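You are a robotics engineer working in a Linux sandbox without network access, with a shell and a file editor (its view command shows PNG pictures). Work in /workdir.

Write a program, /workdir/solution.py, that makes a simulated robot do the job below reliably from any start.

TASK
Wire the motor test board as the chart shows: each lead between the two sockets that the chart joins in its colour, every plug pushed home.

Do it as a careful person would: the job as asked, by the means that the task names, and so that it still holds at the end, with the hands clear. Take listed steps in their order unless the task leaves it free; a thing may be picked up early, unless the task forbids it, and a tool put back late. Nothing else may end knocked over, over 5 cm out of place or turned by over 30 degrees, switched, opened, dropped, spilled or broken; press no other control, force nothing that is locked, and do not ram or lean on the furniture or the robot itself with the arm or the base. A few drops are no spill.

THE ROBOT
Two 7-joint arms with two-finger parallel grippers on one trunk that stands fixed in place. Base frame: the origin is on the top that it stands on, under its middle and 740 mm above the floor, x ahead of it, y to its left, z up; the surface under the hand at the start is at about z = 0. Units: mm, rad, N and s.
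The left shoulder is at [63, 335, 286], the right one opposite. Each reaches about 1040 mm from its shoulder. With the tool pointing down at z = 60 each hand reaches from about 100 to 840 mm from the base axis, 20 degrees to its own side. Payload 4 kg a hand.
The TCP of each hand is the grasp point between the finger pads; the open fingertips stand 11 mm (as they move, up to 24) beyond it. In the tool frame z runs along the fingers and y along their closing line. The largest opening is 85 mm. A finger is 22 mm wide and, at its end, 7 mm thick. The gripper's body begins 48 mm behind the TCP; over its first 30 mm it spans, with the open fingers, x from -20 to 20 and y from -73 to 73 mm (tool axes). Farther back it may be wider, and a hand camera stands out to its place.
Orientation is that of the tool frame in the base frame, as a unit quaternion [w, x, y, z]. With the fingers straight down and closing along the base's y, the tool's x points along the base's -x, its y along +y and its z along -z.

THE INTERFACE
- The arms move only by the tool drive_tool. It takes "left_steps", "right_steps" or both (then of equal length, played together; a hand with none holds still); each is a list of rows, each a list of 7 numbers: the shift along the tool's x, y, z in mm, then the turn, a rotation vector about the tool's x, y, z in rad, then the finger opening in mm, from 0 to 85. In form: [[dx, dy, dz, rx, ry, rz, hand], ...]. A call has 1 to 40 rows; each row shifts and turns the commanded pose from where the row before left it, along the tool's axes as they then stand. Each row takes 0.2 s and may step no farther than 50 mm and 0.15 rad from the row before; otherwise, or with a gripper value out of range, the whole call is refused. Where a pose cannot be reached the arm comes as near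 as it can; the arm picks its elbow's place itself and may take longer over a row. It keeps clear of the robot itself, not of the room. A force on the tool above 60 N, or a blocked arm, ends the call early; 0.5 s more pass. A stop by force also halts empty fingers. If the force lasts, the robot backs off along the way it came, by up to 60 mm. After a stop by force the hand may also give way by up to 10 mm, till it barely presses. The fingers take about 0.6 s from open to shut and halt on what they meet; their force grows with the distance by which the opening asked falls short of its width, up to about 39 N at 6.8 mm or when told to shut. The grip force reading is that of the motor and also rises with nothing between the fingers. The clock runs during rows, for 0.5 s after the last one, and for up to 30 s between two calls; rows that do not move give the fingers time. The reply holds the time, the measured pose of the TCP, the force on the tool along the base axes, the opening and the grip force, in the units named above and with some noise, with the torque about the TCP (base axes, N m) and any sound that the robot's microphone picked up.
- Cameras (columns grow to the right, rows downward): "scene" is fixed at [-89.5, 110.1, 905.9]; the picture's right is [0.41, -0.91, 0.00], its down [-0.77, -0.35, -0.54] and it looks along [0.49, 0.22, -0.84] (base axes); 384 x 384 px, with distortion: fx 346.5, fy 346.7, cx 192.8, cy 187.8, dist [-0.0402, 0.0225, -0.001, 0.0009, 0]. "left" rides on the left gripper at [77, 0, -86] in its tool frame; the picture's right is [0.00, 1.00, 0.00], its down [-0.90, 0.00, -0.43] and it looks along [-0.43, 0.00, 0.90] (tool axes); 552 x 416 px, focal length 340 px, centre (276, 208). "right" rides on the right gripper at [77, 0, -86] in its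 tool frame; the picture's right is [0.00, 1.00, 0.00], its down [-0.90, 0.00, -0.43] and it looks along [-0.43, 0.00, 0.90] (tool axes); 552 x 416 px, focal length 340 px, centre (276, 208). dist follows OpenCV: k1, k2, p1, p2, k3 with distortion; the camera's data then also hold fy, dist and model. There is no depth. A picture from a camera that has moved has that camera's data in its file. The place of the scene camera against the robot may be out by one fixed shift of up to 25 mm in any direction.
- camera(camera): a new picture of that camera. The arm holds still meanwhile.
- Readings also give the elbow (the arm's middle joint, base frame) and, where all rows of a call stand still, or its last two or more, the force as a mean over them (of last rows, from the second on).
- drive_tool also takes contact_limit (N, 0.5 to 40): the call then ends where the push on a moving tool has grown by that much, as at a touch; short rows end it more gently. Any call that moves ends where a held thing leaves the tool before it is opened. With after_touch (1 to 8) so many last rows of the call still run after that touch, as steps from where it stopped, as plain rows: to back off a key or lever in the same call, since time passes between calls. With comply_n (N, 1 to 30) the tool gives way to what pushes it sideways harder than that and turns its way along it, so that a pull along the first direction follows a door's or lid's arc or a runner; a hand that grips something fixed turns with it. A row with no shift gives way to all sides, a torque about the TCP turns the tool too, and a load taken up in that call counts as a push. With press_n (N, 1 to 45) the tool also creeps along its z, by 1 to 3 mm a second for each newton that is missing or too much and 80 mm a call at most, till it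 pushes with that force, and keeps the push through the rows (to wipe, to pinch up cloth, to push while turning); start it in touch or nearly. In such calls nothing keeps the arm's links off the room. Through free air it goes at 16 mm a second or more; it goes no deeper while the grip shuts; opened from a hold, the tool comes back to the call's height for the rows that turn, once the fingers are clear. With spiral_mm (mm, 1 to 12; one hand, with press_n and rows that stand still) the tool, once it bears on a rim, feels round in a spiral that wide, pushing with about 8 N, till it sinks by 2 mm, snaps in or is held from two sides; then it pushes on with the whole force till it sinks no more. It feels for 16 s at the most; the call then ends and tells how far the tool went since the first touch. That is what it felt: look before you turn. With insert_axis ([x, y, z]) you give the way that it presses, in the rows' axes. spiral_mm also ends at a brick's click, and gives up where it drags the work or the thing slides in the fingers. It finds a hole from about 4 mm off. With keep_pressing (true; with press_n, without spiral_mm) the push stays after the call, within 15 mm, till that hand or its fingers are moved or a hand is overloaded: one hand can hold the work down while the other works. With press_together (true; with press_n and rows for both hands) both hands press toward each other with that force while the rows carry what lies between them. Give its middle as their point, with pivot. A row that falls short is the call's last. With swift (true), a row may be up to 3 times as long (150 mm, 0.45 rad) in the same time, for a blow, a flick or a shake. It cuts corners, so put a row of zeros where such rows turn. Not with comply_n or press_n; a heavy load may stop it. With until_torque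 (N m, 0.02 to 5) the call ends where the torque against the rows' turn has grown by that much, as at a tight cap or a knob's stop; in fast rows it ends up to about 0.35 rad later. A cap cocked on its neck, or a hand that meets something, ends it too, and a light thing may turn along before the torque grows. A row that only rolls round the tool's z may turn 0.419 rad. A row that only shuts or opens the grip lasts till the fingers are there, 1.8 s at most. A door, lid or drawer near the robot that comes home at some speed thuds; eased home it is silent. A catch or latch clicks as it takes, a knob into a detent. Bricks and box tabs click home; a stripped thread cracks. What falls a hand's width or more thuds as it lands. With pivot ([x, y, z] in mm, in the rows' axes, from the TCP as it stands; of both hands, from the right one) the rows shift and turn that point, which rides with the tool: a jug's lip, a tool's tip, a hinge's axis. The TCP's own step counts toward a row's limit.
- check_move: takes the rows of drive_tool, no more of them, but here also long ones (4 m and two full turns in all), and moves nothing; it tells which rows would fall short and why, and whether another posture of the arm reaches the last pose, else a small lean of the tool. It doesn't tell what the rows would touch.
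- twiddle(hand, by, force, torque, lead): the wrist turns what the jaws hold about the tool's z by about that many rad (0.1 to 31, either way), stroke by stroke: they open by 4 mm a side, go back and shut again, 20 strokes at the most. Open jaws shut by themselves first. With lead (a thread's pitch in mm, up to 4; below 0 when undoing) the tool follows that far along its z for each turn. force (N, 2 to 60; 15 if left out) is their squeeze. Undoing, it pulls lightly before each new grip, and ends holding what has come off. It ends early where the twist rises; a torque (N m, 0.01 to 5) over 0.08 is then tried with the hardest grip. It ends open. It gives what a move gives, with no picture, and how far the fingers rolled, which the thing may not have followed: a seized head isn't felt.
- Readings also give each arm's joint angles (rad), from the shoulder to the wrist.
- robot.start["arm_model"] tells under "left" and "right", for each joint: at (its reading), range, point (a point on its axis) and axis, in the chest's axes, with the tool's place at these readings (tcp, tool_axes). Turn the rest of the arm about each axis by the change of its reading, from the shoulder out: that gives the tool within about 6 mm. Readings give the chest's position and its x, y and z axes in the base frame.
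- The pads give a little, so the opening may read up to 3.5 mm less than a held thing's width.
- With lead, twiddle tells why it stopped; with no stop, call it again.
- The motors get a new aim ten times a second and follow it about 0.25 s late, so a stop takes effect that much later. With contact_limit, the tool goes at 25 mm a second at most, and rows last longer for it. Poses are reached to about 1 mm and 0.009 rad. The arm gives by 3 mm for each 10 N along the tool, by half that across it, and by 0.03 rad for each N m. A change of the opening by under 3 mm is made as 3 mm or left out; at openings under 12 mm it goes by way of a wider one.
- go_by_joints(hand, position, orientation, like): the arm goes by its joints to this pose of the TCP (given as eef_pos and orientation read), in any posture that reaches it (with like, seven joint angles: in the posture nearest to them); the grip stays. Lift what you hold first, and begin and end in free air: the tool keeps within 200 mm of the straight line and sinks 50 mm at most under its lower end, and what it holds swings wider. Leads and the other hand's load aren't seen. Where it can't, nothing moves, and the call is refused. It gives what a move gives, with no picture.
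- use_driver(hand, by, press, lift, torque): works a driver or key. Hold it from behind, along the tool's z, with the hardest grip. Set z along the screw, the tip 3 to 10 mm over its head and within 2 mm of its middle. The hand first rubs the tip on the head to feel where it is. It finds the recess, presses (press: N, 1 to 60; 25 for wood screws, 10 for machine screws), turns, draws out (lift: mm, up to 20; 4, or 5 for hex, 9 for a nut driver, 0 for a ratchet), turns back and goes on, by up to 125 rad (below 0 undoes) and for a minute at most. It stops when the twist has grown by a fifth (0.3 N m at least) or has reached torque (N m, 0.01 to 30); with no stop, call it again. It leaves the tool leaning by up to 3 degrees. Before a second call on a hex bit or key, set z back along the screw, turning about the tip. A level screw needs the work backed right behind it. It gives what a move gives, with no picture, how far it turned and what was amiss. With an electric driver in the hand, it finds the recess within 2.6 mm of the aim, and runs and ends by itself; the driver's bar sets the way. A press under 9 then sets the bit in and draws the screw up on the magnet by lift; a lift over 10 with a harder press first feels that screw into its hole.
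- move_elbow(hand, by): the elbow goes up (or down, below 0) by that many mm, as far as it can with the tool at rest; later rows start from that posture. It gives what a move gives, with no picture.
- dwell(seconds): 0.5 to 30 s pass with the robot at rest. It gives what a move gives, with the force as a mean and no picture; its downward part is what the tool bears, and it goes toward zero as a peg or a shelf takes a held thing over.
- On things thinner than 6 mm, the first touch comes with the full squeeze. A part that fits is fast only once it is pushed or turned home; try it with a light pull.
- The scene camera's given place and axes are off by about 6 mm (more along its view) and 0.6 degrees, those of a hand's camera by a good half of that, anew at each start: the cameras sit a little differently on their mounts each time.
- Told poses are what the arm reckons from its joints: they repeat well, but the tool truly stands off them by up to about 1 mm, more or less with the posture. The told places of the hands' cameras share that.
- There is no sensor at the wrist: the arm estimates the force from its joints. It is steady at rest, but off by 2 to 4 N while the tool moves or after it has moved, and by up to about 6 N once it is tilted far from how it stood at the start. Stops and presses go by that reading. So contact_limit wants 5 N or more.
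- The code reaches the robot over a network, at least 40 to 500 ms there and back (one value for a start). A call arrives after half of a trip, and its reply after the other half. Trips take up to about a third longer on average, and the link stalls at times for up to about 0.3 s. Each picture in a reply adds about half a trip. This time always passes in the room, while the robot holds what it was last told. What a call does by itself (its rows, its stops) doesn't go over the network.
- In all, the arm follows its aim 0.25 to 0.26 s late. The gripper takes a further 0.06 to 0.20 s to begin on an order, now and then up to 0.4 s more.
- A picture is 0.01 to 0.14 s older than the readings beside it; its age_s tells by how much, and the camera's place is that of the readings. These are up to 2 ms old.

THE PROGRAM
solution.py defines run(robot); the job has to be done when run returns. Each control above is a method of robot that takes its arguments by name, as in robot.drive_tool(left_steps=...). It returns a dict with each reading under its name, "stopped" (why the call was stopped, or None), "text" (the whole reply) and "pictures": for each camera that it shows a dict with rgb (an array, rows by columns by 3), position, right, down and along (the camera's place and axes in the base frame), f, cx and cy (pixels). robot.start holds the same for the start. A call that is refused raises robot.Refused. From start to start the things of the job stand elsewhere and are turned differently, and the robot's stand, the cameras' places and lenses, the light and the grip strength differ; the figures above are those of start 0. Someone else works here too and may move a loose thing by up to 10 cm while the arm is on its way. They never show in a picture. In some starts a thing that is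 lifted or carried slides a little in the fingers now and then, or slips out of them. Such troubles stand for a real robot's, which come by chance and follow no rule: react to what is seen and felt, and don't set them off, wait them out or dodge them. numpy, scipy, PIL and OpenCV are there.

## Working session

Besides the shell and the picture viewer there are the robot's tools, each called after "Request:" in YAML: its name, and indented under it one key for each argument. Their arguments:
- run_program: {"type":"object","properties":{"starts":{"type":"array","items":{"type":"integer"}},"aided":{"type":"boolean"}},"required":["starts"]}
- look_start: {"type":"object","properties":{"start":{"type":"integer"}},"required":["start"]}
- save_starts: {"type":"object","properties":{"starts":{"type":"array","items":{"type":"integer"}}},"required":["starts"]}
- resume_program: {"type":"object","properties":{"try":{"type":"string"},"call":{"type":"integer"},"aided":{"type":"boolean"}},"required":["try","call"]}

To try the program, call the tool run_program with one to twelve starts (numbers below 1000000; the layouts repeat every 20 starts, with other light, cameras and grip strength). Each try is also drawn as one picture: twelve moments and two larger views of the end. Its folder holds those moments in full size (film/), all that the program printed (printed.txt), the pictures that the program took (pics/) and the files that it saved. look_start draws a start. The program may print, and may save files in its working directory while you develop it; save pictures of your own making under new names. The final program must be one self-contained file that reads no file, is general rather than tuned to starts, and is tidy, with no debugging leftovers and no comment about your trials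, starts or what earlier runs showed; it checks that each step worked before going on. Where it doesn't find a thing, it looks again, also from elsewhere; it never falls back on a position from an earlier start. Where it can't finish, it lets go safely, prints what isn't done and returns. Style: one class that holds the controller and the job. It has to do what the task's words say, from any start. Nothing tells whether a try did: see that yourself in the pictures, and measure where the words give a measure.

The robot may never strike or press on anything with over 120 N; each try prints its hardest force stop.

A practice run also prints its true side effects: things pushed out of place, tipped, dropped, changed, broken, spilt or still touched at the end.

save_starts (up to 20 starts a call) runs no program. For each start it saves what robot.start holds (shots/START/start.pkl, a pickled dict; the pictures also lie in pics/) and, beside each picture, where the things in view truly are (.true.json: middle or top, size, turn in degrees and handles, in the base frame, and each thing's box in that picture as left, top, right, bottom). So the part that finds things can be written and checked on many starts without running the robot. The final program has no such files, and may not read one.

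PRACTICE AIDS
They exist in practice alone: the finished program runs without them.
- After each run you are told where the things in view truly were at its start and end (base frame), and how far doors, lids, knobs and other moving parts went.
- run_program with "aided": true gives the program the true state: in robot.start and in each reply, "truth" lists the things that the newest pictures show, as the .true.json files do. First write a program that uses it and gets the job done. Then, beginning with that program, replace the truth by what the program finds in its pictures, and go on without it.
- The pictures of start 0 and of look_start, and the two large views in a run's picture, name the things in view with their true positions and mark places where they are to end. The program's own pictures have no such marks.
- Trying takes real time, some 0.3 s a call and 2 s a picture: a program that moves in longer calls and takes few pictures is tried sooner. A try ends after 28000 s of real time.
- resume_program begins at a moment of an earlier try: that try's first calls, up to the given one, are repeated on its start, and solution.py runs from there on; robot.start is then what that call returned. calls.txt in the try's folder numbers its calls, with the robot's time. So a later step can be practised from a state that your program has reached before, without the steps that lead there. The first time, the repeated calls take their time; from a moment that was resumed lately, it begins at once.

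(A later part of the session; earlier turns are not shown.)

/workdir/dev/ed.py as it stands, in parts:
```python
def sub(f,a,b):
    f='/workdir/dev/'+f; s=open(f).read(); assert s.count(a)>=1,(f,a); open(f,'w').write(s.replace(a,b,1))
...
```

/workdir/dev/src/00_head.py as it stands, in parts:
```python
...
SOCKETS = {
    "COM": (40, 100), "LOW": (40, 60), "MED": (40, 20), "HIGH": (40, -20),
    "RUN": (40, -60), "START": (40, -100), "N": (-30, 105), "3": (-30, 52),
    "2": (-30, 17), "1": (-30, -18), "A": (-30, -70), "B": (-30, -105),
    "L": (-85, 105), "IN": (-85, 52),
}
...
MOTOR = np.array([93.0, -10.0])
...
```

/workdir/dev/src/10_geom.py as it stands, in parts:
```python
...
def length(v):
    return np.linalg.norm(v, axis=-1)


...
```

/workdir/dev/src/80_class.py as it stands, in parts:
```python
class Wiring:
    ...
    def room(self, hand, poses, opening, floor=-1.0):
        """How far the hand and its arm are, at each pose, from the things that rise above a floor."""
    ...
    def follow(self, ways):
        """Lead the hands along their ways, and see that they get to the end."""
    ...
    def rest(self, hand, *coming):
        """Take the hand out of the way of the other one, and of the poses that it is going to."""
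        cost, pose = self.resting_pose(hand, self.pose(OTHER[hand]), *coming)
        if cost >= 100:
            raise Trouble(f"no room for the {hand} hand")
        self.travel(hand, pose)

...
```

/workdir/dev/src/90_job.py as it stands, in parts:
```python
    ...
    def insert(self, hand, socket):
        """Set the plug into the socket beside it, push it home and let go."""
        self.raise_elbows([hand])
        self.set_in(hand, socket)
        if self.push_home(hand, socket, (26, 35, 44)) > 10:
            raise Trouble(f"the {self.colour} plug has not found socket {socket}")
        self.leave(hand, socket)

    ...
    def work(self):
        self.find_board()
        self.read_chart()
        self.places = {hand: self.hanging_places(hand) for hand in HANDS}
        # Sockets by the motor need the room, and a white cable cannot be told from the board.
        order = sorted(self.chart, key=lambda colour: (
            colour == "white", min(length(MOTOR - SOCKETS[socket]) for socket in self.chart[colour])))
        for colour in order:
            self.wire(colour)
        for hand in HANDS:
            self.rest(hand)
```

```bash
cd /workdir/dev; cat src/80_class.py; cat hook.py; cat build.sh
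```

```text
class Wiring:
    """The robot's controller, and the job of wiring the board."""

    def __init__(self, robot):
        self.robot = robot
        self.now = robot.start
        chest, axes = np.array(self.now["chest position"]), np.array(self.now["chest axes"])
        self.shoulder = {h: chest + np.array(self.now["arm_model"][h]["point"][1]) @ axes for h in HANDS}
        self.opening = {hand: 85.0 for hand in HANDS}
        self.camera_error = {hand: np.zeros(6) for hand in HANDS}
        self.white = {hand: np.ones(3) for hand in HANDS}
        self.board = None       # x, y and yaw
        self.chart = {}         # colour: its two sockets
        self.places = {}        # hand: the places where it could take a hanging plug
        self.plan = None        # how the lead in work is passed between the hands and plugged in
        self.overview = []      # the latest views of the table
        self.colour = None      # the lead in work
        self.held = {}          # hand: the pose of its plug in the tool frame
        self.plugged = set()    # sockets that have their plug
        self.standing = {}      # socket: its plug's pose and how far it is from home; None once that may have changed
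        self.cables = np.zeros((0, 3))      # points on the plugged leads
        self.shunned = []       # places where a plug of the lead in work could not be taken
        self.mended = []        # sockets whose plug needed mending, once for each time

    # Readings

    def pose(self, hand):
        w, x, y, z = self.now[f"{hand}_orientation"]
        return posed(Rotation.from_quat([x, y, z, w]).as_matrix(), np.array(self.now[f"{hand}_eef_pos"], float))

    def poses(self, hands=HANDS):
        return {hand: self.pose(hand) for hand in hands}

    def roll(self, hand):
        return self.now[f"{hand}_joint angles"][6] * JOINT_SIGNS[hand][6]

    def width(self, hand):
        return self.now[f"{hand}_gripper_width"]

    def picture(self, hand):
        picture = self.robot.camera(camera=hand)["pictures"][hand]
        view = corrected(view_of(picture, hand), self.camera_error[hand])
        view.white = self.white[hand]
        return view

    def socket(self, name):
        return on_board(self.board, [*SOCKETS[name], BOARD_TOP])

    def dangling(self, hand):
        """Whether a lead hangs free from this hand."""
        return list(self.held) == [hand] and not self.plugged & set(self.chart[self.colour])

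    # Planning

    def room(self, hand, poses, opening, floor=-1.0):
        """How far the hand and its arm are, at each pose, from the things that rise above a floor."""
        middles, radii = arm_balls(self.shoulder[hand], poses)
        robot = (length(middles[..., :2]) - radii - 60).min(-1)
        for shoulder in self.shoulder.values():
            beside = middles[..., :len(HAND_BALLS), :] - shoulder
            beside[..., 2] = np.maximum(beside[..., 2], 0)
            robot = np.minimum(robot, (length(beside) - HAND_BALLS[:, 3] - 65).min(-1))
        if self.board is None:
            return robot
        plugs = [[[x - half, y - half, 0], [x + half, y + half, BOARD_TOP + height]]
                 for x, y in map(SOCKETS.get, self.plugged) for half, height in ((7, 28), (3, 40))]
        boxes = np.concatenate([BOARD_BOXES, BENCH_BOXES, np.reshape(plugs, (-1, 2, 3))])
        boxes = boxes[boxes[:, 1, 2] > floor]
        bulk = box_gaps(to_board(self.board, middles), boxes) - radii
        fingers = box_gaps(to_board(self.board, placed(poses, finger_points(opening))), boxes)
        return np.minimum(robot, np.minimum(bulk.min(-1), fingers.min(-1)))

    def apart(self, poses):
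        """How far the two arms are from each other at these poses (one or many a hand)."""
        return ball_gaps(*(arm_balls(self.shoulder[hand], poses[hand]) for hand in HANDS))

    def winding(self, poses):
        """The direction from the right hand to the left one (0 if that is to the left), and a number that pairs
        of poses share if the hands can carry a lead from one to the other with no wrist meeting its stop."""
        direction = wrap(bearing(poses["left"][..., :3, 3] - poses["right"][..., :3, 3]) - np.pi / 2)
        number = 0
        for hand, outwards in zip(HANDS, (direction + np.pi / 2, direction - np.pi / 2)):
            arm = posture(self.shoulder[hand], poses[hand])
            azimuth = outwards + wrap(azimuth_of(poses[hand]) - outwards)
            number = 10 * number + np.round((azimuth - arm.swing + arm.roll) / (2 * np.pi))
        return direction, number

    def awkward(self, hand, poses, opening, need=10.0, want=30.0, floor=-1.0):
        """A cost for each pose: 0 if easy and roomy, 100 or more if not to be used."""
        return (crowded(posture(self.shoulder[hand], poses).ease, 0, 0.25)
                + crowded(self.room(hand, poses, opening, floor), need, want))

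    def hindrance(self, poses, others=None):
        """A cost for passing through each of these poses of one hand or both."""
        both = {**(others or self.poses()), **poses}
        costs = crowded(self.apart(both), 4, 30)
        for hand, own in poses.items():
            costs = costs + self.awkward(hand, own, 12 if len(poses) == 2 or others else self.opening[hand], 2, 30)
            if self.board is not None:
                lowest = lead_under(own)[..., -1, :] if self.dangling(hand) else own[..., :3, 3] - 40 * UP
                leads = [[[*-BOARD_HALF, 0], [*BOARD_HALF, 140 if self.plugged else 90]]]
                gaps = box_gaps(to_board(self.board, lowest), np.concatenate([leads, BENCH_BOXES]))
                costs += 2 * crowded(gaps, -np.inf, 30)
        for hand in filter(self.dangling, () if others else HANDS):
            lead = lead_under(both[hand]), np.full(6, 20)
            costs += 3 * crowded(ball_gaps(lead, arm_balls(self.shoulder[OTHER[hand]], both[OTHER[hand]])), -np.inf, 20)
        return costs

    def ways(self, goals, starts=None, step=40.0, gentle=False, pivot=None):
        """Each hand's poses, row by row, from where it is (or from starts) to its goal. One hand goes
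        straight or round a pivot; two swing round their middle, so that a lead between them stays slack."""
        starts = starts or self.poses(goals)
        if len(goals) == 2:
            pivots = [np.mean([end[h][:3, 3] for h in HANDS], 0) for end in (starts, goals)]
            yaws = {h: yaw_tied(starts[h], goals[h], pivots) for h in goals}
        elif pivot is None:
            pivots, yaws = None, {h: wrap(azimuth_of(goals[h]) - azimuth_of(starts[h])) for h in goals}
        else:
            pivots, yaws = [pivot] * 2, {h: yaw_between(self.shoulder[h], starts[h], goals[h]) for h in goals}
        return paced(lambda shares: {h: between(starts[h], goals[h], yaws[h], shares, pivots) for h in goals}, step, gentle)

    def ways_through(self, stops, **options):
        """The hands' ways through these stops (each a pose for every hand)."""
        return joined([self.ways(goals, starts, **options) for starts, goals in zip(stops, stops[1:])])

    def route(self, stops, leg, others=None):
        """The best ways from the first of these stops to the second by any of the others, with leg(i, j)
        as the ways from one to another; None if there are none. Legs are tried as they seem of use."""
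        spans = []
        for hand, poses in stops.items():
            places, rolls = poses[:, :3, 3], posture(self.shoulder[hand], poses).roll
            spans += [length(places[:, None] - places) / 40, np.abs(rolls[:, None] - rolls) / 0.145]
        own = self.hindrance(stops, others)
        costs = 3 + np.max(spans, 0) * (1 + np.minimum(own[:, None], own).clip(0, 6))
        legs, best, least = {}, None, 1e4
        for _ in range(150 * (own[1] < 100)):
            totals, before = dijkstra(costs, indices=0, return_predecessors=True)
            if totals[1] > 0.8 * least:
                break
            chain = [1]
            while chain[0]:
                chain.insert(0, before[chain[0]])
            pairs = list(zip(chain, chain[1:]))
            for pair in set(pairs) - set(legs):
                legs[pair] = leg(*pair)
                met = self.hindrance(legs[pair], others)
                met[np.logical_and.accumulate((met >= 100) & (met < met[0] + 10))] = 6
                costs[pair] = 3 + np.sum(1 + 2 * met[1:]) + 1e4 * (met.max() >= 100)
            if sum(costs[pair] for pair in pairs) < least:
                best, least = pairs, sum(costs[pair] for pair in pairs)
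        return best and joined([legs[pair] for pair in best])

    def route_alone(self, hand, goal, starts=None):
        """The best way for one hand to a far pose, over or round whatever is between."""
        shoulder, ends = self.shoulder[hand], np.array([(starts or self.poses())[hand], goal])
        swing, radius, height, roll = combinations(np.radians(np.arange(-100, 101, 20)), [330, 430, 530], [250, 350, 450],
                                                   np.linspace(*posture(shoulder, ends).roll, 2))
        upright = posed(leaning(azimuth_of(ends)), ends[:, :3, 3])
        vias = np.concatenate([backed(ends, 50), backed(ends, 110)]
                              + [shifted(poses, UP * by) for poses in (ends, upright) for by in (40, 100, 180, 260)]
                              + [posed(leaning(swing - roll), shoulder * [1, 1, 0] + heading(swing) * radius[:, None] + np.outer(height, UP))])
        stops = np.concatenate([ends, vias[self.hindrance({hand: vias}, starts) < 100]])
        joints = posture(shoulder, stops).joints
        if not starts:
            joints[0, 6] = self.roll(hand) + wrap(joints[0, 6] - self.roll(hand))
        return self.route({hand: stops}, lambda i, j: paced(
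            lambda shares: {hand: tool_poses(shoulder, joints[i] + np.outer(shares, joints[j] - joints[i]))},
            40, self.dangling(hand)), starts)

    def route_together(self, starts, goals):
        """The best ways for both hands to far poses, with a lead between them."""
        x, y, z, azimuth = combinations(np.arange(-160, 161, 80), np.arange(-320, 321, 80), [130, 210], around(18))
        vias = abreast(on_board(self.board, np.column_stack([x, y, z])), azimuth)
        vias = stacked(*(raised(end, [50, 110, 170]) for end in (starts, goals)), vias)
        vias = chosen(vias, self.winding(vias)[1] == self.winding(starts)[1])
        stops = stacked(starts, goals, chosen(vias, self.hindrance(vias) < 100))
        return self.route(stops, lambda i, j: self.ways(chosen(stops, j), chosen(stops, i), step=30))

    def resting_pose(self, hand, *others):
        """The cost of the hand's best pose high up and clear of these poses of the other one, and that pose."""
        swing, radius, height, twist = combinations(np.radians(np.arange(-90, 91, 15)), [340, 400], [70, 160], [-1.6, 0, 1.6])
        places = self.shoulder[hand] + heading(swing) * radius[:, None] + np.outer(height, UP)
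        poses = posed(leaning(swing + twist), places)
        gaps = self.apart({hand: poses[:, None], OTHER[hand]: np.array(others)}).min(1)
        costs = (self.awkward(hand, poses, 85, 20, 60) + 3 * crowded(gaps, 35, 200) + np.abs(twist) / 20
                 + np.maximum(600 - length(places[:, :2] - self.board[:2]), 0) / 300
                 + length(places - self.pose(hand)[:3, 3]) / 2000)
        return costs.min(), poses[costs.argmin()]

    # Moving

    def drive(self, ways, **options):
        """Lead the hands along their ways; tells why the move was stopped, or None."""
        rows = {hand: rows_along(way, self.opening[hand]) for hand, way in ways.items()}
        for first in range(0, min(map(len, rows.values())), 40):
            self.now = self.robot.drive_tool(
                **{f"{hand}_steps": steps[first:first + 40].tolist() for hand, steps in rows.items()}, **options)
            if any(self.width(hand) < 8 for hand in self.held):
                raise Trouble("a plug has slipped from the fingers")
            if self.now["stopped"]:
                return self.now["stopped"]
        return None

    def arrived(self, hand, goal):
        miss = np.linalg.inv(goal) @ self.pose(hand)
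        return length(miss[:3, 3]) < 4 and length(turn_of(miss[:3, :3])) < 0.04

    def follow(self, ways):
        """Lead the hands along their ways, and see that they get to the end."""
        goals = {hand: way[-1] for hand, way in ways.items()}
        for _ in range(2):
            stopped = self.drive(ways)
            if stopped:
                raise Trouble(f"a move was stopped: {stopped}")
            if all(self.arrived(hand, goal) for hand, goal in goals.items()):
                return
            self.raise_elbows(goals)
            ways = self.ways(goals)
        raise Trouble("a hand fell short of its pose")

    def move(self, hand, goal, **options):
        self.follow(self.ways({hand: goal}, **options))

    def raise_elbows(self, hands):
        for hand in hands:
            sag = posture(self.shoulder[hand], self.pose(hand)).elbow[2] - self.now[f"{hand}_elbow"][2]
            if sag > 25:
                self.now = self.robot.move_elbow(hand=hand, by=float(sag))

    def travel(self, hand, goal):
        """Take one hand to a far pose, and see that its elbow is up there."""
        other = OTHER[hand]
        if not self.arrived(hand, goal):
            if other not in self.held and self.board is not None and self.apart({hand: goal, other: self.pose(other)}) < 30:
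                self.rest(other, goal)
            ways = self.route_alone(hand, goal)
            if not ways:
                raise Trouble(f"no free way for the {hand} hand")
            if stopped := self.drive(ways):
                raise Trouble(f"a move was stopped: {stopped}")
        self.raise_elbows([hand])
        arm = posture(self.shoulder[hand], goal)
        if length(self.now[f"{hand}_elbow"] - arm.elbow) > 120 or not self.arrived(hand, goal):
            self.settle(hand, goal)

    def carry(self, goals):
        """Take both hands, with the lead between them, to far poses."""
        if not all(self.arrived(hand, goal) for hand, goal in goals.items()):
            ways = self.route_together(self.poses(), goals)
            if not ways:
                raise Trouble(f"no free way for the {self.colour} lead")
            self.follow(ways)

    def settle(self, hand, goal):
        """Go by the joints to a pose nearby, into the posture with the elbow up."""
        x, y, z, w = Rotation.from_matrix(goal[:3, :3]).as_quat()
        like = posture(self.shoulder[hand], goal).joints * JOINT_SIGNS[hand]
        try:
            self.now = self.robot.go_by_joints(hand=hand, position=goal[:3, 3].tolist(),
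                                               orientation=[w, x, y, z], like=like.tolist())
        except self.robot.Refused:
            pass
        if not self.arrived(hand, goal):
            raise Trouble(f"the {hand} hand cannot reach its pose")

    def grip(self, hand, opening):
        self.opening[hand] = float(opening)
        if opening > 0:
            self.held.pop(hand, None)
        self.now = self.robot.drive_tool(**{f"{hand}_steps": [[0, 0, 0, 0, 0, 0, self.opening[hand]]]})

    def press(self, hand, force, **options):
        """Push straight down with this force."""
        down = -self.pose(hand)[2, :3]
        self.drive({hand: np.array([self.pose(hand)] * 7)}, press_n=force, insert_axis=down.tolist(), **options)

    def rest(self, hand, *coming):
        """Take the hand out of the way of the other one, and of the poses that it is going to."""
        cost, pose = self.resting_pose(hand, self.pose(OTHER[hand]), *coming)
        if cost >= 100:
            raise Trouble(f"no room for the {hand} hand")
        self.travel(hand, pose)

    def look(self, target, distance, sight=-UP, hands=HANDS, roll=None):
        """A picture of the target from about this direction, by the hand that has it easiest."""
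        poses, off = viewing_poses(target, distance, unit(sight))
        options = []
        for hand in hands:
            rolls = posture(self.shoulder[hand], poses).roll
            costs = (self.awkward(hand, poses, 85, 20, 60) + 2 * off + 100 * (poses[:, 2, 2] > -0.45)
                     + length(poses[:, :3, 3] - self.pose(hand)[:3, 3]) / 1500
                     + (np.abs(rolls - self.roll(hand)) / 8 if roll is None else np.abs(rolls - roll)))
            options.append((costs.min(), hand, poses[costs.argmin()]))
        cost, hand, pose = min(options, key=lambda option: option[0])
        if cost >= 100:
            raise Trouble("no pose to look from")
        if self.board is not None:
            self.rest(OTHER[hand], pose)
        self.opening[hand] = 85.0
        self.travel(hand, pose)
        return self.picture(hand)

    # The board and the chart

    def find_board(self):
        """Find the board, and learn from its sockets how each hand's camera truly sits."""
        middle = sum(self.pose(hand)[:3, 3] for hand in HANDS) / 2 * [1, 1, 0]
        elsewhere = (self.look(middle + shift, 450, hands=[hand]) for shift, hand in (
            ([-130, 0, 0], HANDS[int(middle[1] < 0)]), ([-100, 220, 0], "left"), ([-100, -220, 0], "right"),
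            ([60, 120, 0], "left"), ([60, -120, 0], "right")))
        first = (view_of(self.robot.start["pictures"][hand], hand) for hand in HANDS)
        for view in itertools.chain(first, elsewhere):
            board, count = match_board(socket_spots(view))
            if count >= 9:
                self.board = board
                break
        else:
            raise Trouble("the board is not to be seen")
        target = on_board(self.board, [-15, 0, BOARD_TOP])
        views = {}
        for hand in HANDS:
            rolls = np.array([2.3, 0.8, -0.8, -2.3]) * (1 if self.roll(hand) > 0 else -1)
            views[hand] = [self.look(target, distance, hands=[hand], roll=roll)
                           for roll, distance in zip(rolls, (330, 220, 330, 220))]
        self.board, self.camera_error = fit_board(views["left"] + views["right"], self.board)
        self.white = {hand: board_white(views[hand], self.board) for hand in HANDS}

    def read_chart(self):
        for distance, aside, down in ((420, 0, 0.75), (380, 0.3, 0.6), (380, -0.3, 0.6), (340, 0, 0.5)):
            sight = yawed(self.board[2]) @ [1, aside, -down]
            self.chart = chart_pairs(self.look(on_board(self.board, [290, 0, 130]), distance, sight), self.board)
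            if self.chart:
                return
        raise Trouble("the chart cannot be read")


# ---- dev hook (not part of the final program)
import pickle, time, traceback, sys
np.set_printoptions(precision=1, suppress=True, linewidth=170)
LEADS, TROUBLES, RESUME = @LEADS@, @TROUBLES@, @RESUME@
BACKSTOP = False
LOG = open('log.txt', 'w')
def log(*a): print(*a, file=LOG, flush=True)
def stack(n, skip=2):
    f = sys._getframe(skip); who = []
    while f and len(who) < n:
        if f.f_code.co_name not in ('drive', 'follow', 'move', 'call', '<genexpr>', 'advance', 'wire', 'work', 'run', 'wrapped'): who.append(f.f_code.co_name)
        f = f.f_back
    return who
class Spy:
    def __init__(s, robot): s.r = robot; s.start = robot.start; s.Refused = robot.Refused; s.n = RESUME or 0; s.t0 = time.time(); s.states = {}
    def __getattr__(s, name):
        def call(**kw):
            s.n += 1
            who = stack(2)
            try: rep = getattr(s.r, name)(**kw)
            except s.Refused as e:
                print('REFUSED', name, str(e)[:100]); log(f'{s.n} REFUSED {name} {e}'); raise
            if name == 'camera': return rep
            opts = ' '.join(f"{k[0] if k.endswith('steps') else k}={len(v) if k.endswith('steps') else v}" for k, v in kw.items() if k not in ('like', 'orientation', 'position', 'insert_axis'))
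            line = f"{s.n} t={rep.get('t'):.0f} {name if name != 'drive_tool' else ''} {'<'.join(who)} {opts}"
            for h in HANDS:
                if h + '_steps' in kw or kw.get('hand') == h:
                    line += f" | {np.array(rep[h+'_eef_pos'])} F{np.array(rep[h+'_force'])} w{rep[h+'_gripper_width']}"
            if rep.get('stopped'): line += ' STOP ' + str(rep['stopped'])[:100]
            extra = [l for l in rep.get('text', '').split('\n') if not l.startswith(('left_', 'right_', 't:', 'chest', 'truth', 'stopped', 'right joints allow', 'left joints allow')) and l.strip()]
            if extra: line += ' TXT ' + ' / '.join(extra)[:260]
            log(line)
            return rep
        return call
_fit = fit_plug
def fit_plug(views, colour, plug, leeway, expected=None):
    r = _fit(views, colour, plug, leeway, expected)
    who = stack(1)[0]
    if who not in ('lying_plugs', 'standing_plug', 'hanging_plug'):
        JOB.note(who, r[0], r[1])
        if BACKSTOP: r = JOB.backstop(r[0], plug[:3, :3]), r[1]
    return r
_hang = hanging_plug
def hanging_plug(views, colour, centre):
    r = _hang(views, colour, centre)
    if r is None: log('   no hanging plug')
    else: JOB.note(f'hang {r[:3,3]-centre}', r, 0)
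    if BACKSTOP:
        axes = frame(-UP, heading(JOB.plan.hang[OTHER[next(iter(JOB.held))]][1]))
        r = JOB.backstop(posed(axes, centre) if r is None else r, axes)
    return r
_height = standing_plug
def standing_plug(views, colour, socket, *az):
    r = _height(views, colour, socket, *az)
    if az: JOB.note(f'proud {r[1]:.1f}', r[0], 0, colour)
    return r
_shift = board_shift
def board_shift(view, board):
    r = _shift(view, board); log('   board shift', r); return r
class Done(Exception): pass
class Dev(Wiring):
    k = 0; leads = 0; troubles = 0
    def note(s, what, P, support, colour=None):
        line = f"   {what} sup{support:.2f} at {P[:3,3]} pin {P[:3,2]*57.3}"
        ts = [t for t in s.now.get('truth') or [] if t['name'] == (colour or s.colour) + ' plug']
        if ts:
            c = P[:3, 3] + 3 * P[:3, 2]; t = min(ts, key=lambda t: length(c - t['centre']))
            line += f" ERR {c - t['centre']} tilt {np.degrees(np.arccos(-P[2,2])):.0f}/{t.get('tilt')}"
        log(line)
    def backstop(s, P, axes):
        ts = [t for t in s.now.get('truth') or [] if t['name'] == s.colour + ' plug']
        if not ts: return P
        c = P[:3, 3] + 3 * P[:3, 2]; t = min(ts, key=lambda t: length(c - t['centre']))
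        if length(c - t['centre']) > 90: return P
        if abs(np.degrees(np.arccos(-P[2, 2])) - t['tilt']) > 5 and t['tilt'] < 8: P = posed(axes, P[:3, 3]); log('   BACKSTOP tilt')
        if length(c - t['centre']) > 3.5: P = posed(P[:3, :3], t['centre'] - 3 * P[:3, 2]); log('   BACKSTOP place')
        return P
    def check_hold(s, hand, view):
        super().check_hold(hand, view); h = s.held[hand]
        log(f"   hold {hand} {h[:3,3]} slant {np.degrees(slant_of(h)):.1f} ok={insertable(h)}")
    def inspect(s):
        super().inspect(); log('   inspect', ' '.join(f'{k}:{v[1]:.1f}' for k, v in s.standing.items()), len(s.cables))
    def clear_shift(s, *a):
        r = super().clear_shift(*a)
        if stack(1)[0] == 'plug_first': log('   column', r)
        return r
    def picture(s, hand):
        v = super().picture(hand); s.k += 1
        d = dict(vars(v)); d['maps'] = {}; d['rgb'] = v.rgb.astype(np.uint8)
        d.update(board=s.board, pose={h: s.pose(h) for h in HANDS}, truth=s.now.get('truth'), t=s.now['t'], call=s.robot.n, width=s.now[hand + '_gripper_width'], colour=s.colour, held=dict(s.held), plugged=set(s.plugged), plan=s.plan, cables=s.cables)
        who = [w for w in stack(3) if w != 'look'][0]
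        v.name = f'v{s.robot.n:04d}_{who}_{hand[0]}'
        pickle.dump(d, open(v.name + '.pkl', 'wb')); log(f'{s.robot.n} pic {v.name}')
        return v
    def advance(s):
        s.robot.states[s.robot.n] = pickle.dumps({k: v for k, v in vars(s).items() if k not in ('robot', 'now', 'overview')})
        s.robot.states['now', s.robot.n] = {k: v for k, v in s.now.items() if k != 'pictures'}
        pickle.dump(s.robot.states, open('states.pkl', 'wb'))
        log(f'== {s.robot.n} advance {s.colour} held={list(s.held)} plugged={sorted(s.plugged)}')
        try: super().advance()
        except Trouble as e:
            log('!! TROUBLE', e); s.troubles += 1
            if s.troubles > TROUBLES: print(s.robot.n, e); raise Done
            raise
    def wire(s, colour):
        if not s.faults(colour) and s.standing is not None: return
        super().wire(colour); s.leads += 1
        if s.leads >= LEADS: raise Done
    def find_board(s):
        if not RESUME: super().find_board(); log('board', s.board * [1, 1, 57.3], s.camera_error, s.white)
    def read_chart(s):
        if not RESUME: super().read_chart()
def run(robot):
    global JOB
    spy = Spy(robot)
    if RESUME:
        import base64
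        job = Dev.__new__(Dev); job.robot = spy; job.now = robot.start; job.overview = []
        vars(job).update(pickle.loads(base64.b64decode(@STATE@))); job.leads = job.troubles = 0
    else: job = Dev(spy)
    JOB = job
    try:
        if RESUME: job.wire(job.colour)
        job.work()
    except Done: pass
    except Exception: print(traceback.format_exc()[-600:])
    print('end t', job.now['t'], 'wall', round(time.time() - spy.t0), 'calls', spy.n, 'plugged', len(job.plugged))
    pickle.dump({k: v for k, v in vars(job).items() if k not in ('robot', 'now', 'overview')}, open('state.pkl', 'wb'))
#!/bin/sh
# build.sh [dev LEADS TROUBLES [RUNDIR CALL]]: solution.py from src/, with the dev hook if asked
cd /workdir/dev; cat src/*.py > ../solution.py
[ "$1" = dev ] && python - "$@" >> ../solution.py <<'P'
import sys,pickle,base64
a=sys.argv[2:]+[None]*4
st=repr(base64.b64encode(pickle.load(open('/workdir/runs/'+a[2]+'/states.pkl','rb'))[int(a[3])])) if a[2] else 'None'
print(open('hook.py').read().replace('@LEADS@',a[0] or '99').replace('@TROUBLES@',a[1] or '99').replace('@RESUME@',a[3] or 'None').replace('@STATE@',st))
P
python -m py_compile ../solution.py && wc -l ../solution.py
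```

```bash
cd /workdir/dev; cat load.py t_plan.py brief.py ed.py show.py; ls /workdir /workdir/runs 2>/dev/null | head -60
```

```text
import glob,pickle,time,os,sys
for _f in sorted(glob.glob('/workdir/dev/src/*.py')): pass
exec(compile(''.join(open(f).read() for f in sorted(glob.glob('/workdir/dev/src/*.py'))),'/workdir/solution.py','exec'))
np.set_printoptions(precision=2,suppress=True,linewidth=170)
def V(f):
    d=pickle.load(open(f,'rb')); d['rgb']=d['rgb'].astype(np.float32); d['name']=f; d['maps']={}; return SimpleNamespace(**d)
class Fake:
    """ideal robot for dry runs"""
    class Refused(Exception): pass
    def __init__(s,n):
        s.start=pickle.load(open(f'/workdir/shots/{n}/start.pkl','rb')); s.now=dict(s.start); s.rows=0
        s.job=None
    def set(s,h,T):
        x,y,z,w=Rotation.from_matrix(T[:3,:3]).as_quat(); a=posture(s.job.shoulder[h],T)
        s.now={**s.now,h+'_eef_pos':T[:3,3],h+'_orientation':[w,x,y,z],h+'_joint angles':a.joints*JOINT_SIGNS[h],h+'_elbow':a.elbow}
    def drive_tool(s,**kw):
        for h in HANDS:
            if h+'_steps' in kw:
                T=s.job.pose(h); W=[]
                for r in kw[h+'_steps']:
                    assert np.linalg.norm(r[:3])<=50 and np.linalg.norm(r[3:6])<=.15
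                    T=T@posed(turned(r[3:6]),np.array(r[:3])); W.append(T)
                s.set(h,T); W=np.array(W); s.rows+=len(W); a=posture(s.job.shoulder[h],W)
                s.worst=min(getattr(s,'worst',9),a.ease.min()); s.gap=min(getattr(s,'gap',999),s.job.room(h,W,40).min())
        return s.now
    def camera(s,camera): return s.now
    def dwell(s,seconds): return s.now
BOARDS={0:(450,260,-45),1:(380,192,-45),2:(344,153,-45),3:(281,-50,0),4:(333,-100,0),5:(334,3,0),14:(450,335,-45),16:(283,-94,0),19:(485,299,-45)}
import json
def truth(n):
    out={}
    for f in glob.glob(f'/workdir/shots/{n%20}/pics/*.true.json'):
        for t in json.load(open(f))['things']:
            if t['name'].endswith('plug'): out[(t['name'].split()[0],*t['centre'])]=t
    return [(k[0],np.array(k[1:]),t) for k,t in out.items()]
def load_run(d):
    st=pickle.load(open(d+'/state.pkl','rb')); vs=[V(f) for f in sorted(glob.glob(d+'/v*.pkl'))]
    return st,vs,int(d.rstrip('/').split('start')[-1])
def survey():
    for d in sorted(glob.glob('/workdir/runs/009_start*')+glob.glob('/workdir/runs/010_start*')):
        st,vs,n=load_run(d); b=st['board']
        W={h:board_white([v for v in vs if 'cal' in v.name and v.hand==h][-4:],b) for h in HANDS}
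        vs=[corrected(v,st['camera_error'][v.hand]) for v in vs]
        for v in vs: v.white=W[v.hand]
        yield n,b,vs
def crop(v,colour,T,half=32,size=200,maps=True,text=''):
    c=project(v,T[:3,3]); sc=v.f/((T[:3,3]-v.position)@v.axes[:,2]); k=size/(2*half*sc)
    M=np.array([[k,0,size/2-k*c[0]],[0,k,size/2-k*c[1]]]); im=cv2.warpAffine(np.clip(v.rgb,0,255).astype(np.uint8),M,(size,size),flags=cv2.INTER_CUBIC)[:,:,::-1].copy()
    pts,ways,ends=plug_outline((v.position-T[:3,3])@T[:3,:3])
    for p,e in zip(project(v,placed(T,pts))@M[:,:2].T+M[:,2],ends): cv2.circle(im,tuple((p*8).astype(int).tolist()),8,(0,255,0) if e else (255,0,255),-1,cv2.LINE_AA,3)
    cv2.putText(im,text,(2,12),0,.4,(0,255,255),1)
    if not maps: return im
    m=cv2.warpAffine(coloured(v,colour),M,(size,size)); return np.vstack([im,np.repeat((m*255).astype(np.uint8)[...,None],3,2)])
def sheet(ims,cols,out='/workdir/view/a.png'):
    ims=list(ims)
    while len(ims)%cols: ims.append(np.zeros_like(ims[0]))
    cv2.imwrite(out,np.vstack([np.hstack(ims[i:i+cols]) for i in range(0,len(ims),cols)]))
def old(f,x=np.load('/workdir/runs/005_start3/x.npy')):
    r=pickle.load(open(f,'rb')); h,p=list(r['pictures'].items())[0]; v=corrected(view_of(p,h),x[:6] if h=='right' else x[7:13]); v.white=np.array([1.03,1,.93]); v.truth=r.get('truth'); return v
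def run_views(run,*kinds):
    return [V(f) for f in sorted(glob.glob(f'/workdir/runs/{run}/v*.pkl')) if not kinds or any(f'_{k}_' in f for k in kinds)]
def true_plug(v,near,colour=None):
    ts=[t for t in v.truth or [] if t['name']==(colour or v.colour)+' plug']
    if not ts: return None
    t=min(ts,key=lambda t:length(near-t['centre'])); return t if length(near-t['centre'])<70 else None
from load import *
CH=dict(blue=['COM','N'],white=['LOW','1'],yellow=['MED','2'],red=['HIGH','3'],purple=['RUN','B'],green=['START','A'],brown=['L','IN'])
class F2(Fake):
    def move_elbow(s,**k): return s.now
    def go_by_joints(s,hand,position,orientation,like):
        s.job.o+=' JOINTS'; w,x,y,z=orientation; s.set(hand,posed(Rotation.from_quat([x,y,z,w]).as_matrix(),np.array(position))); return s.now
rng=np.random.default_rng(0)
class J(Wiring):
    def width(s,h): return 12
    def picture(s,h): s.o+=f" {h[0]}{np.degrees(np.arccos(-(s.pose(h)[:3,:3]@CAMERA_AXES@unit([0,-.15,1]))[2])):.0f}"
    def insert(s,hand,socket):
        T=s.pose(hand); s.o+=f" {hand[0]}:{socket} az{np.degrees(wrap(bearing(T[:3,0])-s.board[2])):.0f}"
        s.hover(hand,s.socket(socket)); s.move(hand,shifted(s.pose(hand),-19*UP)); s.leave(hand,socket)
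    def check_holds(s): pass
    def route(s,stops,leg,others=None):
        t=time.time(); n=[0]
        def l(i,j): n[0]+=1; return leg(i,j)
        r=super().route(stops,l,others); s.rt+=time.time()-t
        if r is None:
            s.o+=f' NONE{n[0]}'
            if os.environ.get('WHY'):
                print('stops',len(next(iter(stops.values()))),'hind',s.hindrance(chosen(stops,[0,1])),'legs',n[0])
                for h in stops:
                    P=stops[h][:2]; a=posture(s.shoulder[h],P); print('  ',h,P[:,:3,3].ravel(),'az',np.degrees(azimuth_of(P)),'roll',a.roll,'ease',a.ease,'room',s.room(h,P,s.opening[h]))
        return r
    def pick(s):
        while True:
            p=on_board(s.board,[rng.uniform(-200,250),rng.choice([-1,1])*rng.uniform(140,330),6]); pin=heading(s.board[2]+rng.choice([0,np.pi])+rng.uniform(-.6,.6))
            hand=HANDS[rng.integers(2)]; hold=holding(np.pi/2,np.array([0,0,23.])); pose=posed(frame(pin,UP),p)@np.linalg.inv(hold)
            if s.awkward(hand,pose,22,1,20,0)+s.awkward(hand,shifted(pose,150*UP),85)+s.awkward(hand,shifted(pose,260*UP),85)+s.resting_pose(OTHER[hand],*above(pose))[0]<100: break
        s.rest(OTHER[hand],*above(pose)); s.opening[hand]=85.; s.travel(hand,shifted(pose,150*UP)); s.travel(hand,shifted(pose,45*UP)); s.robot.set(hand,pose); s.now=s.robot.now; s.opening[hand]=0; s.held[hand]=hold
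        s.lift(hand,pose@hold)
    def take(s,hand):
        holder=OTHER[hand]; s.opening[hand]=85.; s.travel(holder,s.stand(holder,HOLD_FLAT if slant_of(s.held[holder])>1 else HOLD_UPRIGHT,hand))
        for w in WATCH: s.travel(hand,s.stand(hand,w,hand))
        s.move(hand,s.reach_for(hand,posed(frame(-UP,heading(s.plan.hang[hand][1])),s.plan.hang[hand][0]))); s.opening[hand]=0; s.held[hand]=holding(SLANT,GRIP_POINT)
        s.follow(s.ways(s.stands(ABREAST,hand),step=25))
if __name__=='__main__':
  for n in map(int,sys.argv[1:]):
    r=F2(n); j=J(r); r.job=j; j.board=np.array(BOARDS[n],float)*[1,1,np.pi/180]; j.chart=CH
    t=time.time(); j.places={h:j.hanging_places(h) for h in HANDS}; print(f'{n}: {time.time()-t:.0f}s')
    for c in os.environ.get('O','red yellow purple green blue brown white').split()[:int(os.environ.get('N',7))]:
        j.colour=c; j.o=c; j.held={}; j.rt=0; t=time.time(); r.rows=0; r.worst=9; r.gap=999
        try:
            j.standing={}
            while not j.plugged>=set(CH[c]): j.advance()
            for ahead, aside in ((0.1, 0.7), (0.75, 0), (0.1, -0.7)): j.look(on_board(j.board, [-5, 0, 50]), 280, yawed(j.board[2]) @ [ahead, aside, -1])
            a,b=(j.socket(x) for x in CH[c]); u=np.linspace(0,np.pi,40)[:,None]; j.cables=np.vstack([j.cables,(a+b)/2+(a-b)/2*np.cos(u)+UP*36+np.sin(u)*(UP*45+np.cross(UP,unit(a-b))*rng.uniform(-45,45))])
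        except Trouble as e:
            import traceback; j.o+=' TROUBLE '+str(e)[:40]+' '+'<'.join(f.name for f in traceback.extract_tb(e.__traceback__)[:1:-1]); j.plugged|=set(CH[c])
            j.now=r.now=dict(r.start)
        print(f'  {j.o} c{j.plan.cost:.1f} rows{r.rows} ease{r.worst:.2f} {time.time()-t:.0f}s/{j.rt:.0f}',flush=True)
import sys,re
# brief.py RUN [from to]: one short line per event of note
L=open(f'/workdir/runs/{sys.argv[1]}/log.txt').read().split('\n'); a,b=(int(x) for x in sys.argv[2:4]) if len(sys.argv)>2 else (0,1e9)
n=0; out=''
for l in L:
    m=re.match(r'(?:== )?(\d+)',l)
    if m: n=int(m.group(1))
    if not a<=n<=b: continue
    if l.startswith('=='): out+='\n'+re.sub(r" plugged.*|advance |held=|'",'',l)
    elif l.startswith('!!'): out+=' '+l
    elif 'BACKSTOP' in l: out+=' B'+l.split()[1][0]
    elif l.startswith('   inspect'): out+=l[10:]
    elif 'no hanging' in l: out+=' nohang'
    elif 'ERR' in l:
        w=l.split()[0]; e=[float(x) for x in re.search(r'ERR \[(.*?)\]',l).group(1).split()]; t=re.search(r'tilt (\S+)',l).group(1)
        out+=f" {w[0]}{l.split()[1] if w=='proud' else ''}({sum(x*x for x in e)**.5:.0f},{t})"
    elif l.startswith('   hold'): out+=' H'+re.sub(r'\s+',' ',l.split(' ',5)[5]).replace('slant ','').replace(' ok=True','')
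    elif ' t=' in l:
        if 'spiral' in l: out+=' SPIRAL'
        elif 'contact_limit' in l and 'STOP' in l: out+=' touch'
        elif 'STOP' in l: out+=f' {n}STOP'
        if 'press_n' in l and 'spiral' not in l: out+=' P'+re.search(r'press_n=(\d+)',l).group(1)
        if 'heard' in l: out+=' ~'+re.search(r'heard: (\w+)',l).group(1)
        if 'go_by_joints' in l: out+=f' {n}JOINTS'
        if 'out of reach' in l: out+=f' {n}SHORT'
print(out)
def sub(f,a,b):
    f='/workdir/dev/'+f; s=open(f).read(); assert s.count(a)>=1,(f,a); open(f,'w').write(s.replace(a,b,1))
def swap(f,start,end,new):
    "replace from the line that begins with start up to the one that begins with end (None: end of file)"
    f='/workdir/dev/'+f; s=open(f).read(); a=s.index(start); b=s.index(end,a+1) if end else len(s); open(f,'w').write(s[:a]+new+s[b:])
# show.py RUN cols scale patterns...
from load import *
d='/workdir/runs/'+sys.argv[1]; cols=int(sys.argv[2]); sc=float(sys.argv[3]); ims=[]
for p in sys.argv[4:]:
    for f in sorted(glob.glob(f'{d}/v{int(p):04d}*.pkl' if p.isdigit() else f'{d}/v*{p}*.pkl')):
        v=V(f); im=cv2.resize(np.clip(v.rgb,0,255).astype(np.uint8)[:,:,::-1],None,fx=sc,fy=sc,interpolation=cv2.INTER_AREA)
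        cv2.putText(im,os.path.basename(f)[1:-4],(2,12),0,.45,(0,255,255),1); ims.append(im)
sheet(ims,cols)
/workdir:
__pycache__
dev
mont.py
pics
runs
shots
solution.py
start0
tr.py
view

/workdir/runs:
002_start1
003_start3
004_start3
005_start3
006_start3
007_start3
009_start4
010_start0
010_start12
010_start15
010_start16
010_start19
010_start2
010_start25
010_start33
010_start7
011_start3
012_start3
013_start0
013_start3
```

```bash
cd /workdir/dev; export OMP_NUM_THREADS=1; python - <<'E'
from ed import *
sub('src/90_job.py','''        self.follow(ways)
        self.insert(hand, socket)
''','''        self.follow(ways)
        self.insert(hand, socket)
        self.rest(hand)
''')
sub('src/90_job.py','''        # Sockets by the motor need the room, and a white cable cannot be told from the board.
        order = sorted(self.chart, key=lambda colour: (
            colour == "white", min(length(MOTOR - SOCKETS[socket]) for socket in self.chart[colour])))
''','''        # The sockets by the motor come first, as they need the most room.
        order = sorted(self.chart, key=lambda colour: min(length(MOTOR - SOCKETS[socket]) for socket in self.chart[colour]))
''')
sub('t_plan.py',"'red yellow purple green blue brown white'","'red yellow purple white green blue brown'")
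E
(timeout 560 python t_plan.py 16 2 > /tmp/p1.txt 2>&1 &) ; timeout 560 python t_plan.py 19 3 > /tmp/p2.txt 2>&1; sleep 5; cat /tmp/p1.txt /tmp/p2.txt
```

```text
16: 8s
  red r:3 az-60 l:HIGH az-130 r35 l25 l35 c6.1 rows388 ease0.10 5s/2
  yellow NONE265 NONE257 NONE252 NONE256 NONE258 NONE255 NONE252 NONE262 NONE259 NONE256 NONE209 NONE269 NONE215 l:MED az160 r:2 az-50 r35 l25 l35 c9.5 rows451 ease0.14 27s/22
  purple l:B az70 r:RUN az-70 r35 l25 l35 c5.4 rows403 ease0.15 8s/4
  white r:1 az-40 l:LOW az70 r35 l25 l35 c3.2 rows426 ease0.22 11s/6
  green l:A az70 r:START az-50 r35 l25 l35 c3.6 rows386 ease0.18 8s/3
  blue l:N az50 r:COM az40 r35 l25 l35 c3.3 rows343 ease0.01 9s/2
  brown r:IN az-30 l:L az10 r35 l25 l35 c4.4 rows395 ease0.04 12s/4
2: 7s
  red r:HIGH az-125 l:3 az115 r35 r28 l35 c5.8 rows345 ease0.04 4s/1
  yellow r:2 az-35 l:MED az115 r35 r28 l35 c5.7 rows351 ease0.16 5s/2
  purple r:B az-15 l:RUN az-95 r35 r28 l35 c4.8 rows325 ease0.19 7s/2
  white r:1 az-25 l:LOW az95 r35 r28 l35 c3.8 rows320 ease0.18 7s/2
  green l:A az85 r:START az-35 r35 r28 l35 c3.9 rows323 ease0.18 9s/3
19: 8s
  red r:3 az-65 l:HIGH az165 r35 l37 l35 c4.8 rows340 ease0.19 4s/1
  yellow r:2 az-55 l:MED az125 r35 l37 l35 c4.7 rows343 ease0.09 5s/1
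  purple r:B az-35 l:RUN az-95 r35 l37 l35 c4.4 rows340 ease0.22 7s/2
  white r:1 az-45 l:LOW az105 r35 l37 l35 c3.4 rows301 ease0.15 8s/3
  green l:A az105 r:START az-35 r35 l37 l35 c3.1 rows347 ease0.22 8s/2
  blue r:N az-65 l:COM az105 r35 l37 l35 c5.0 rows330 ease0.00 11s/5
  brown r:IN az-65 l:L az115 r35 l37 l35 c3.4 rows370 ease0.09 14s/6
3: 8s
  red r:3 az-60 l:HIGH az-120 l35 l25 l35 c5.3 rows419 ease0.02 6s/3
  yellow l:MED az160 r:2 az-50 l35 l25 l35 c9.0 rows459 ease0.13 9s/6
  purple l:B az70 r:RUN az-70 l35 l25 l35 c4.9 rows369 ease0.06 6s/2
  white r:1 az-40 l:LOW az70 l35 l25 l35 c3.1 rows346 ease0.28 6s/1
  green l:A az70 r:START az-50 l35 l25 l35 c3.5 rows366 ease0.19 7s/2
  blue l:N az40 r:COM az20 l35 l25 l35 c3.5 rows333 ease0.04 10s/3
  brown r:IN az-30 l:L az20 l35 l25 l35 c4.3 rows369 ease0.20 11s/3
```

```bash
cd /workdir/dev; ./build.sh dev 99 4
```

```text
1784 ../solution.py
```

Request:
run_program:
  starts: [3,1,15,16]
  aided: true

```text
start 3: the program ran to its end; ended at 225 s after 134 calls; force stops 0; side effects: red lead a is still touched; red lead is still touched; picture: runs/014_start3/film.png
truly, at the start (base frame, mm): blue lead middle [364.0, 127.0, 3.0]; blue plug middle [245.0, 132.0, 6.0], turned 88.0 degrees; blue plug middle [483.0, 123.0, 6.0], turned 88.0 degrees; brown lead middle [328.0, 202.0, 3.0]; brown plug middle [209.0, 203.0, 6.0], turned 90.0 degrees; brown plug middle [447.0, 203.0, 6.0], turned 90.0 degrees; white lead middle [374.0, -197.0, 3.0]; white plug middle [265.0, -244.0, 6.0], turned 113.0 degrees; white plug middle [482.0, -148.0, 6.0], turned 117.0 degrees; yellow lead middle [400.0, 184.0, 3.0]; yellow plug middle [281.0, 173.0, 6.0], turned 96.0 degrees; yellow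 plug middle [518.0, 197.0, 6.0], turned 96.0 degrees; red lead middle [250.0, -228.0, 7.0]; red plug middle [133.0, -221.0, 6.0], turned 95.0 degrees; red plug middle [360.0, -270.0, 7.0], turned 59.0 degrees; green lead middle [406.0, 260.0, 3.0]
truly, at the end (base frame, mm): blue lead middle [364.0, 127.0, 3.0]; blue plug middle [245.0, 132.0, 6.0], turned 88.0 degrees; blue plug middle [483.0, 123.0, 6.0], turned 88.0 degrees; brown lead middle [328.0, 202.0, 3.0]; brown plug middle [209.0, 203.0, 6.0], turned 90.0 degrees; brown plug middle [447.0, 203.0, 6.0], turned 90.0 degrees; white lead middle [374.0, -197.0, 3.0]; white plug middle [265.0, -244.0, 6.0], turned 113.0 degrees; white plug middle [482.0, -148.0, 6.0], turned 117.0 degrees; yellow lead middle [400.0, 184.0, 3.0]; yellow plug middle [281.0, 173.0, 6.0], turned 96.0 degrees; yellow plug middle [518.0, 197.0, 6.0], turned 96.0 degrees; red lead middle [401.0, -120.0, 313.0]; red plug middle [402.0, -96.0, 353.0], turned 0.0 degrees; red plug middle [401.0, -112.0, 199.0], turned -4.0 degrees; green lead middle [406.0, 260.0, 3.0]
the fingers missed the hanging red plug; trying again
the fingers missed the hanging red plug; trying again
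the fingers missed the hanging red plug; trying again
the fingers missed the hanging red plug; trying again
134 the fingers missed the hanging red plug
end t 224.6 wall 298 calls 134 plugged 0

start 1: the program ran to its end; ended at 739 s after 392 calls; force stops 0; side effects: none; picture: runs/014_start1/film.png
truly, at the start (base frame, mm): blue lead middle [515.0, 275.0, 3.0]; blue plug middle [437.0, 366.0, 6.0], turned 41.0 degrees; blue plug middle [594.0, 186.0, 6.0], turned 41.0 degrees; brown lead middle [512.0, 397.0, 5.0]; brown plug middle [412.0, 460.0, 6.0], turned 55.0 degrees; brown plug middle [611.0, 330.0, 6.0], turned 51.0 degrees; white lead middle [220.0, 85.0, 3.0]; white plug middle [143.0, 175.0, 6.0], turned 41.0 degrees; white plug middle [298.0, -5.0, 6.0], turned 41.0 degrees; yellow lead middle [494.0, 431.0, 3.0]; yellow plug middle [458.0, 544.0, 6.0], turned 23.0 degrees; yellow plug middle [526.0, 317.0, 6.0], turned 18.0 degrees; red lead middle [272.0, -1.0, 3.0]; red plug middle [180.0, 74.0, 6.0], turned 51.0 degrees; red plug middle [365.0, -75.0, 6.0], turned 51.0 degrees; green lead middle [655.0, 365.0, 3.0]
truly, at the end (base frame, mm): blue lead middle [515.0, 275.0, 3.0]; blue plug middle [437.0, 366.0, 6.0], turned 41.0 degrees; blue plug middle [594.0, 186.0, 6.0], turned 41.0 degrees; brown lead middle [538.0, 424.0, 3.0]; brown plug middle [446.0, 498.0, 6.0], turned 59.0 degrees; brown plug middle [613.0, 332.0, 6.0], turned 33.0 degrees; white lead middle [398.0, 187.0, 100.0]; white plug middle [447.0, 204.0, 41.0], turned -34.0 degrees; white plug middle [342.0, 198.0, 41.0], turned 21.0 degrees; yellow lead middle [387.0, 174.0, 84.0]; yellow plug middle [367.0, 223.0, 41.0], turned -169.0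 degrees; yellow plug middle [419.0, 175.0, 41.0], turned 160.0 degrees; red lead middle [404.0, 197.0, 101.0]; red plug middle [392.0, 248.0, 41.0], turned -18.0 degrees; red plug middle [390.0, 147.0, 41.0], turned -79.0 degrees; green lead middle [655.0, 365.0, 3.0]
no green plug is seen within reach; trying again
no green plug is seen within reach; trying again
no green plug is seen within reach; trying again
no green plug is seen within reach; trying again
392 no green plug is seen within reach
end t 738.6 wall 949 calls 392 plugged 7

start 15: the program ran to its end; ended at 655 s after 349 calls; force stops 0; side effects: purple lead a is still touched; purple lead is still touched; picture: runs/014_start15/film.png
truly, at the start (base frame, mm): blue lead middle [434.0, 284.0, 3.0]; blue plug middle [342.0, 359.0, 6.0], turned 51.0 degrees; blue plug middle [527.0, 210.0, 6.0], turned 51.0 degrees; brown lead middle [507.0, 352.0, 3.0]; brown plug middle [424.0, 437.0, 6.0], turned 45.0 degrees; brown plug middle [591.0, 268.0, 6.0], turned 45.0 degrees; white lead middle [230.0, 64.0, 17.0]; white plug middle [148.0, 146.0, 6.0], turned 37.0 degrees; white plug middle [332.0, 9.0, 36.0], turned 69.0 degrees; yellow lead middle [526.0, 268.0, 3.0]; yellow plug middle [434.0, 344.0, 6.0], turned 51.0 degrees; yellow plug middle [618.0, 194.0, 6.0], turned 51.0 degrees; red lead middle [254.0, -28.0, 3.0]; red plug middle [161.0, 47.0, 6.0], turned 51.0 degrees; red plug middle [348.0, -100.0, 6.0], turned 52.0 degrees; green lead middle [583.0, 347.0, 3.0]
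truly, at the end (base frame, mm): blue lead middle [434.0, 284.0, 3.0]; blue plug middle [342.0, 359.0, 6.0], turned 51.0 degrees; blue plug middle [527.0, 210.0, 6.0], turned 51.0 degrees; brown lead middle [507.0, 352.0, 3.0]; brown plug middle [424.0, 437.0, 6.0], turned 45.0 degrees; brown plug middle [591.0, 268.0, 6.0], turned 45.0 degrees; white lead middle [234.0, 65.0, 18.0]; white plug middle [149.0, 146.0, 6.0], turned 41.0 degrees; white plug middle [327.0, -6.0, 36.0], turned 52.0 degrees; yellow lead middle [343.0, 131.0, 69.0]; yellow plug middle [332.0, 187.0, 41.0], turned -169.0 degrees; yellow plug middle [383.0, 140.0, 41.0], turned 157.0 degrees; red lead middle [362.0, 155.0, 81.0]; red plug middle [356.0, 212.0, 41.0], turned -20.0 degrees; red plug middle [355.0, 112.0, 41.0], turned -79.0 degrees; green lead middle [583.0, 347.0, 3.0]
the purple plug is not where it was seen; trying again
the fingers missed the purple plug; trying again
a plug has slipped from the fingers; trying again
the fingers missed the purple plug; trying again
349 the fingers missed the purple plug
end t 654.6 wall 816 calls 349 plugged 4

start 16: the program ran to its end; ended at 779 s after 371 calls; force stops 0; side effects: none; picture: runs/014_start16/film.png
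truly, at the start (base frame, mm): blue lead middle [231.0, 124.0, 3.0]; blue plug middle [112.0, 125.0, 6.0], turned 90.0 degrees; blue plug middle [350.0, 124.0, 6.0], turned 90.0 degrees; brown lead middle [367.0, 199.0, 3.0]; brown plug middle [248.0, 196.0, 6.0], turned 91.0 degrees; brown plug middle [486.0, 202.0, 6.0], turned 91.0 degrees; white lead middle [380.0, -197.0, 3.0]; white plug middle [261.0, -189.0, 6.0], turned 86.0 degrees; white plug middle [498.0, -205.0, 6.0], turned 86.0 degrees; yellow lead middle [253.0, 163.0, 3.0]; yellow plug middle [134.0, 165.0, 6.0], turned 89.0 degrees; yellow plug middle [372.0, 162.0, 6.0], turned 89.0 degrees; red lead middle [421.0, -265.0, 3.0]; red plug middle [303.0, -246.0, 6.0], turned 81.0 degrees; red plug middle [538.0, -282.0, 6.0], turned 81.0 degrees; green lead middle [234.0, 218.0, 3.0]
truly, at the end (base frame, mm): blue lead middle [231.0, 124.0, 3.0]; blue plug middle [112.0, 125.0, 6.0], turned 90.0 degrees; blue plug middle [350.0, 124.0, 6.0], turned 90.0 degrees; brown lead middle [367.0, 199.0, 3.0]; brown plug middle [248.0, 196.0, 6.0], turned 91.0 degrees; brown plug middle [486.0, 202.0, 6.0], turned 91.0 degrees; white lead middle [380.0, -197.0, 3.0]; white plug middle [261.0, -189.0, 6.0], turned 86.0 degrees; white plug middle [498.0, -205.0, 6.0], turned 86.0 degrees; yellow lead middle [283.0, -7.0, 93.0]; red lead middle [282.0, -18.0, 90.0]; red plug middle [322.0, -70.0, 41.0], turned 152.0 degrees; green lead middle [234.0, 218.0, 3.0]; green plug middle [115.0, 214.0, 6.0], turned 92.0 degrees; green plug middle [353.0, 223.0, 6.0], turned 92.0 degrees; purple lead middle [305.0, -160.0, 65.0]
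a plug has slipped from the fingers; trying again
a plug has slipped from the fingers; trying again
no purple plug is seen within reach; trying again
no purple plug is seen within reach; trying again
371 no purple plug is seen within reach
end t 779.1 wall 971 calls 371 plugged 4
```

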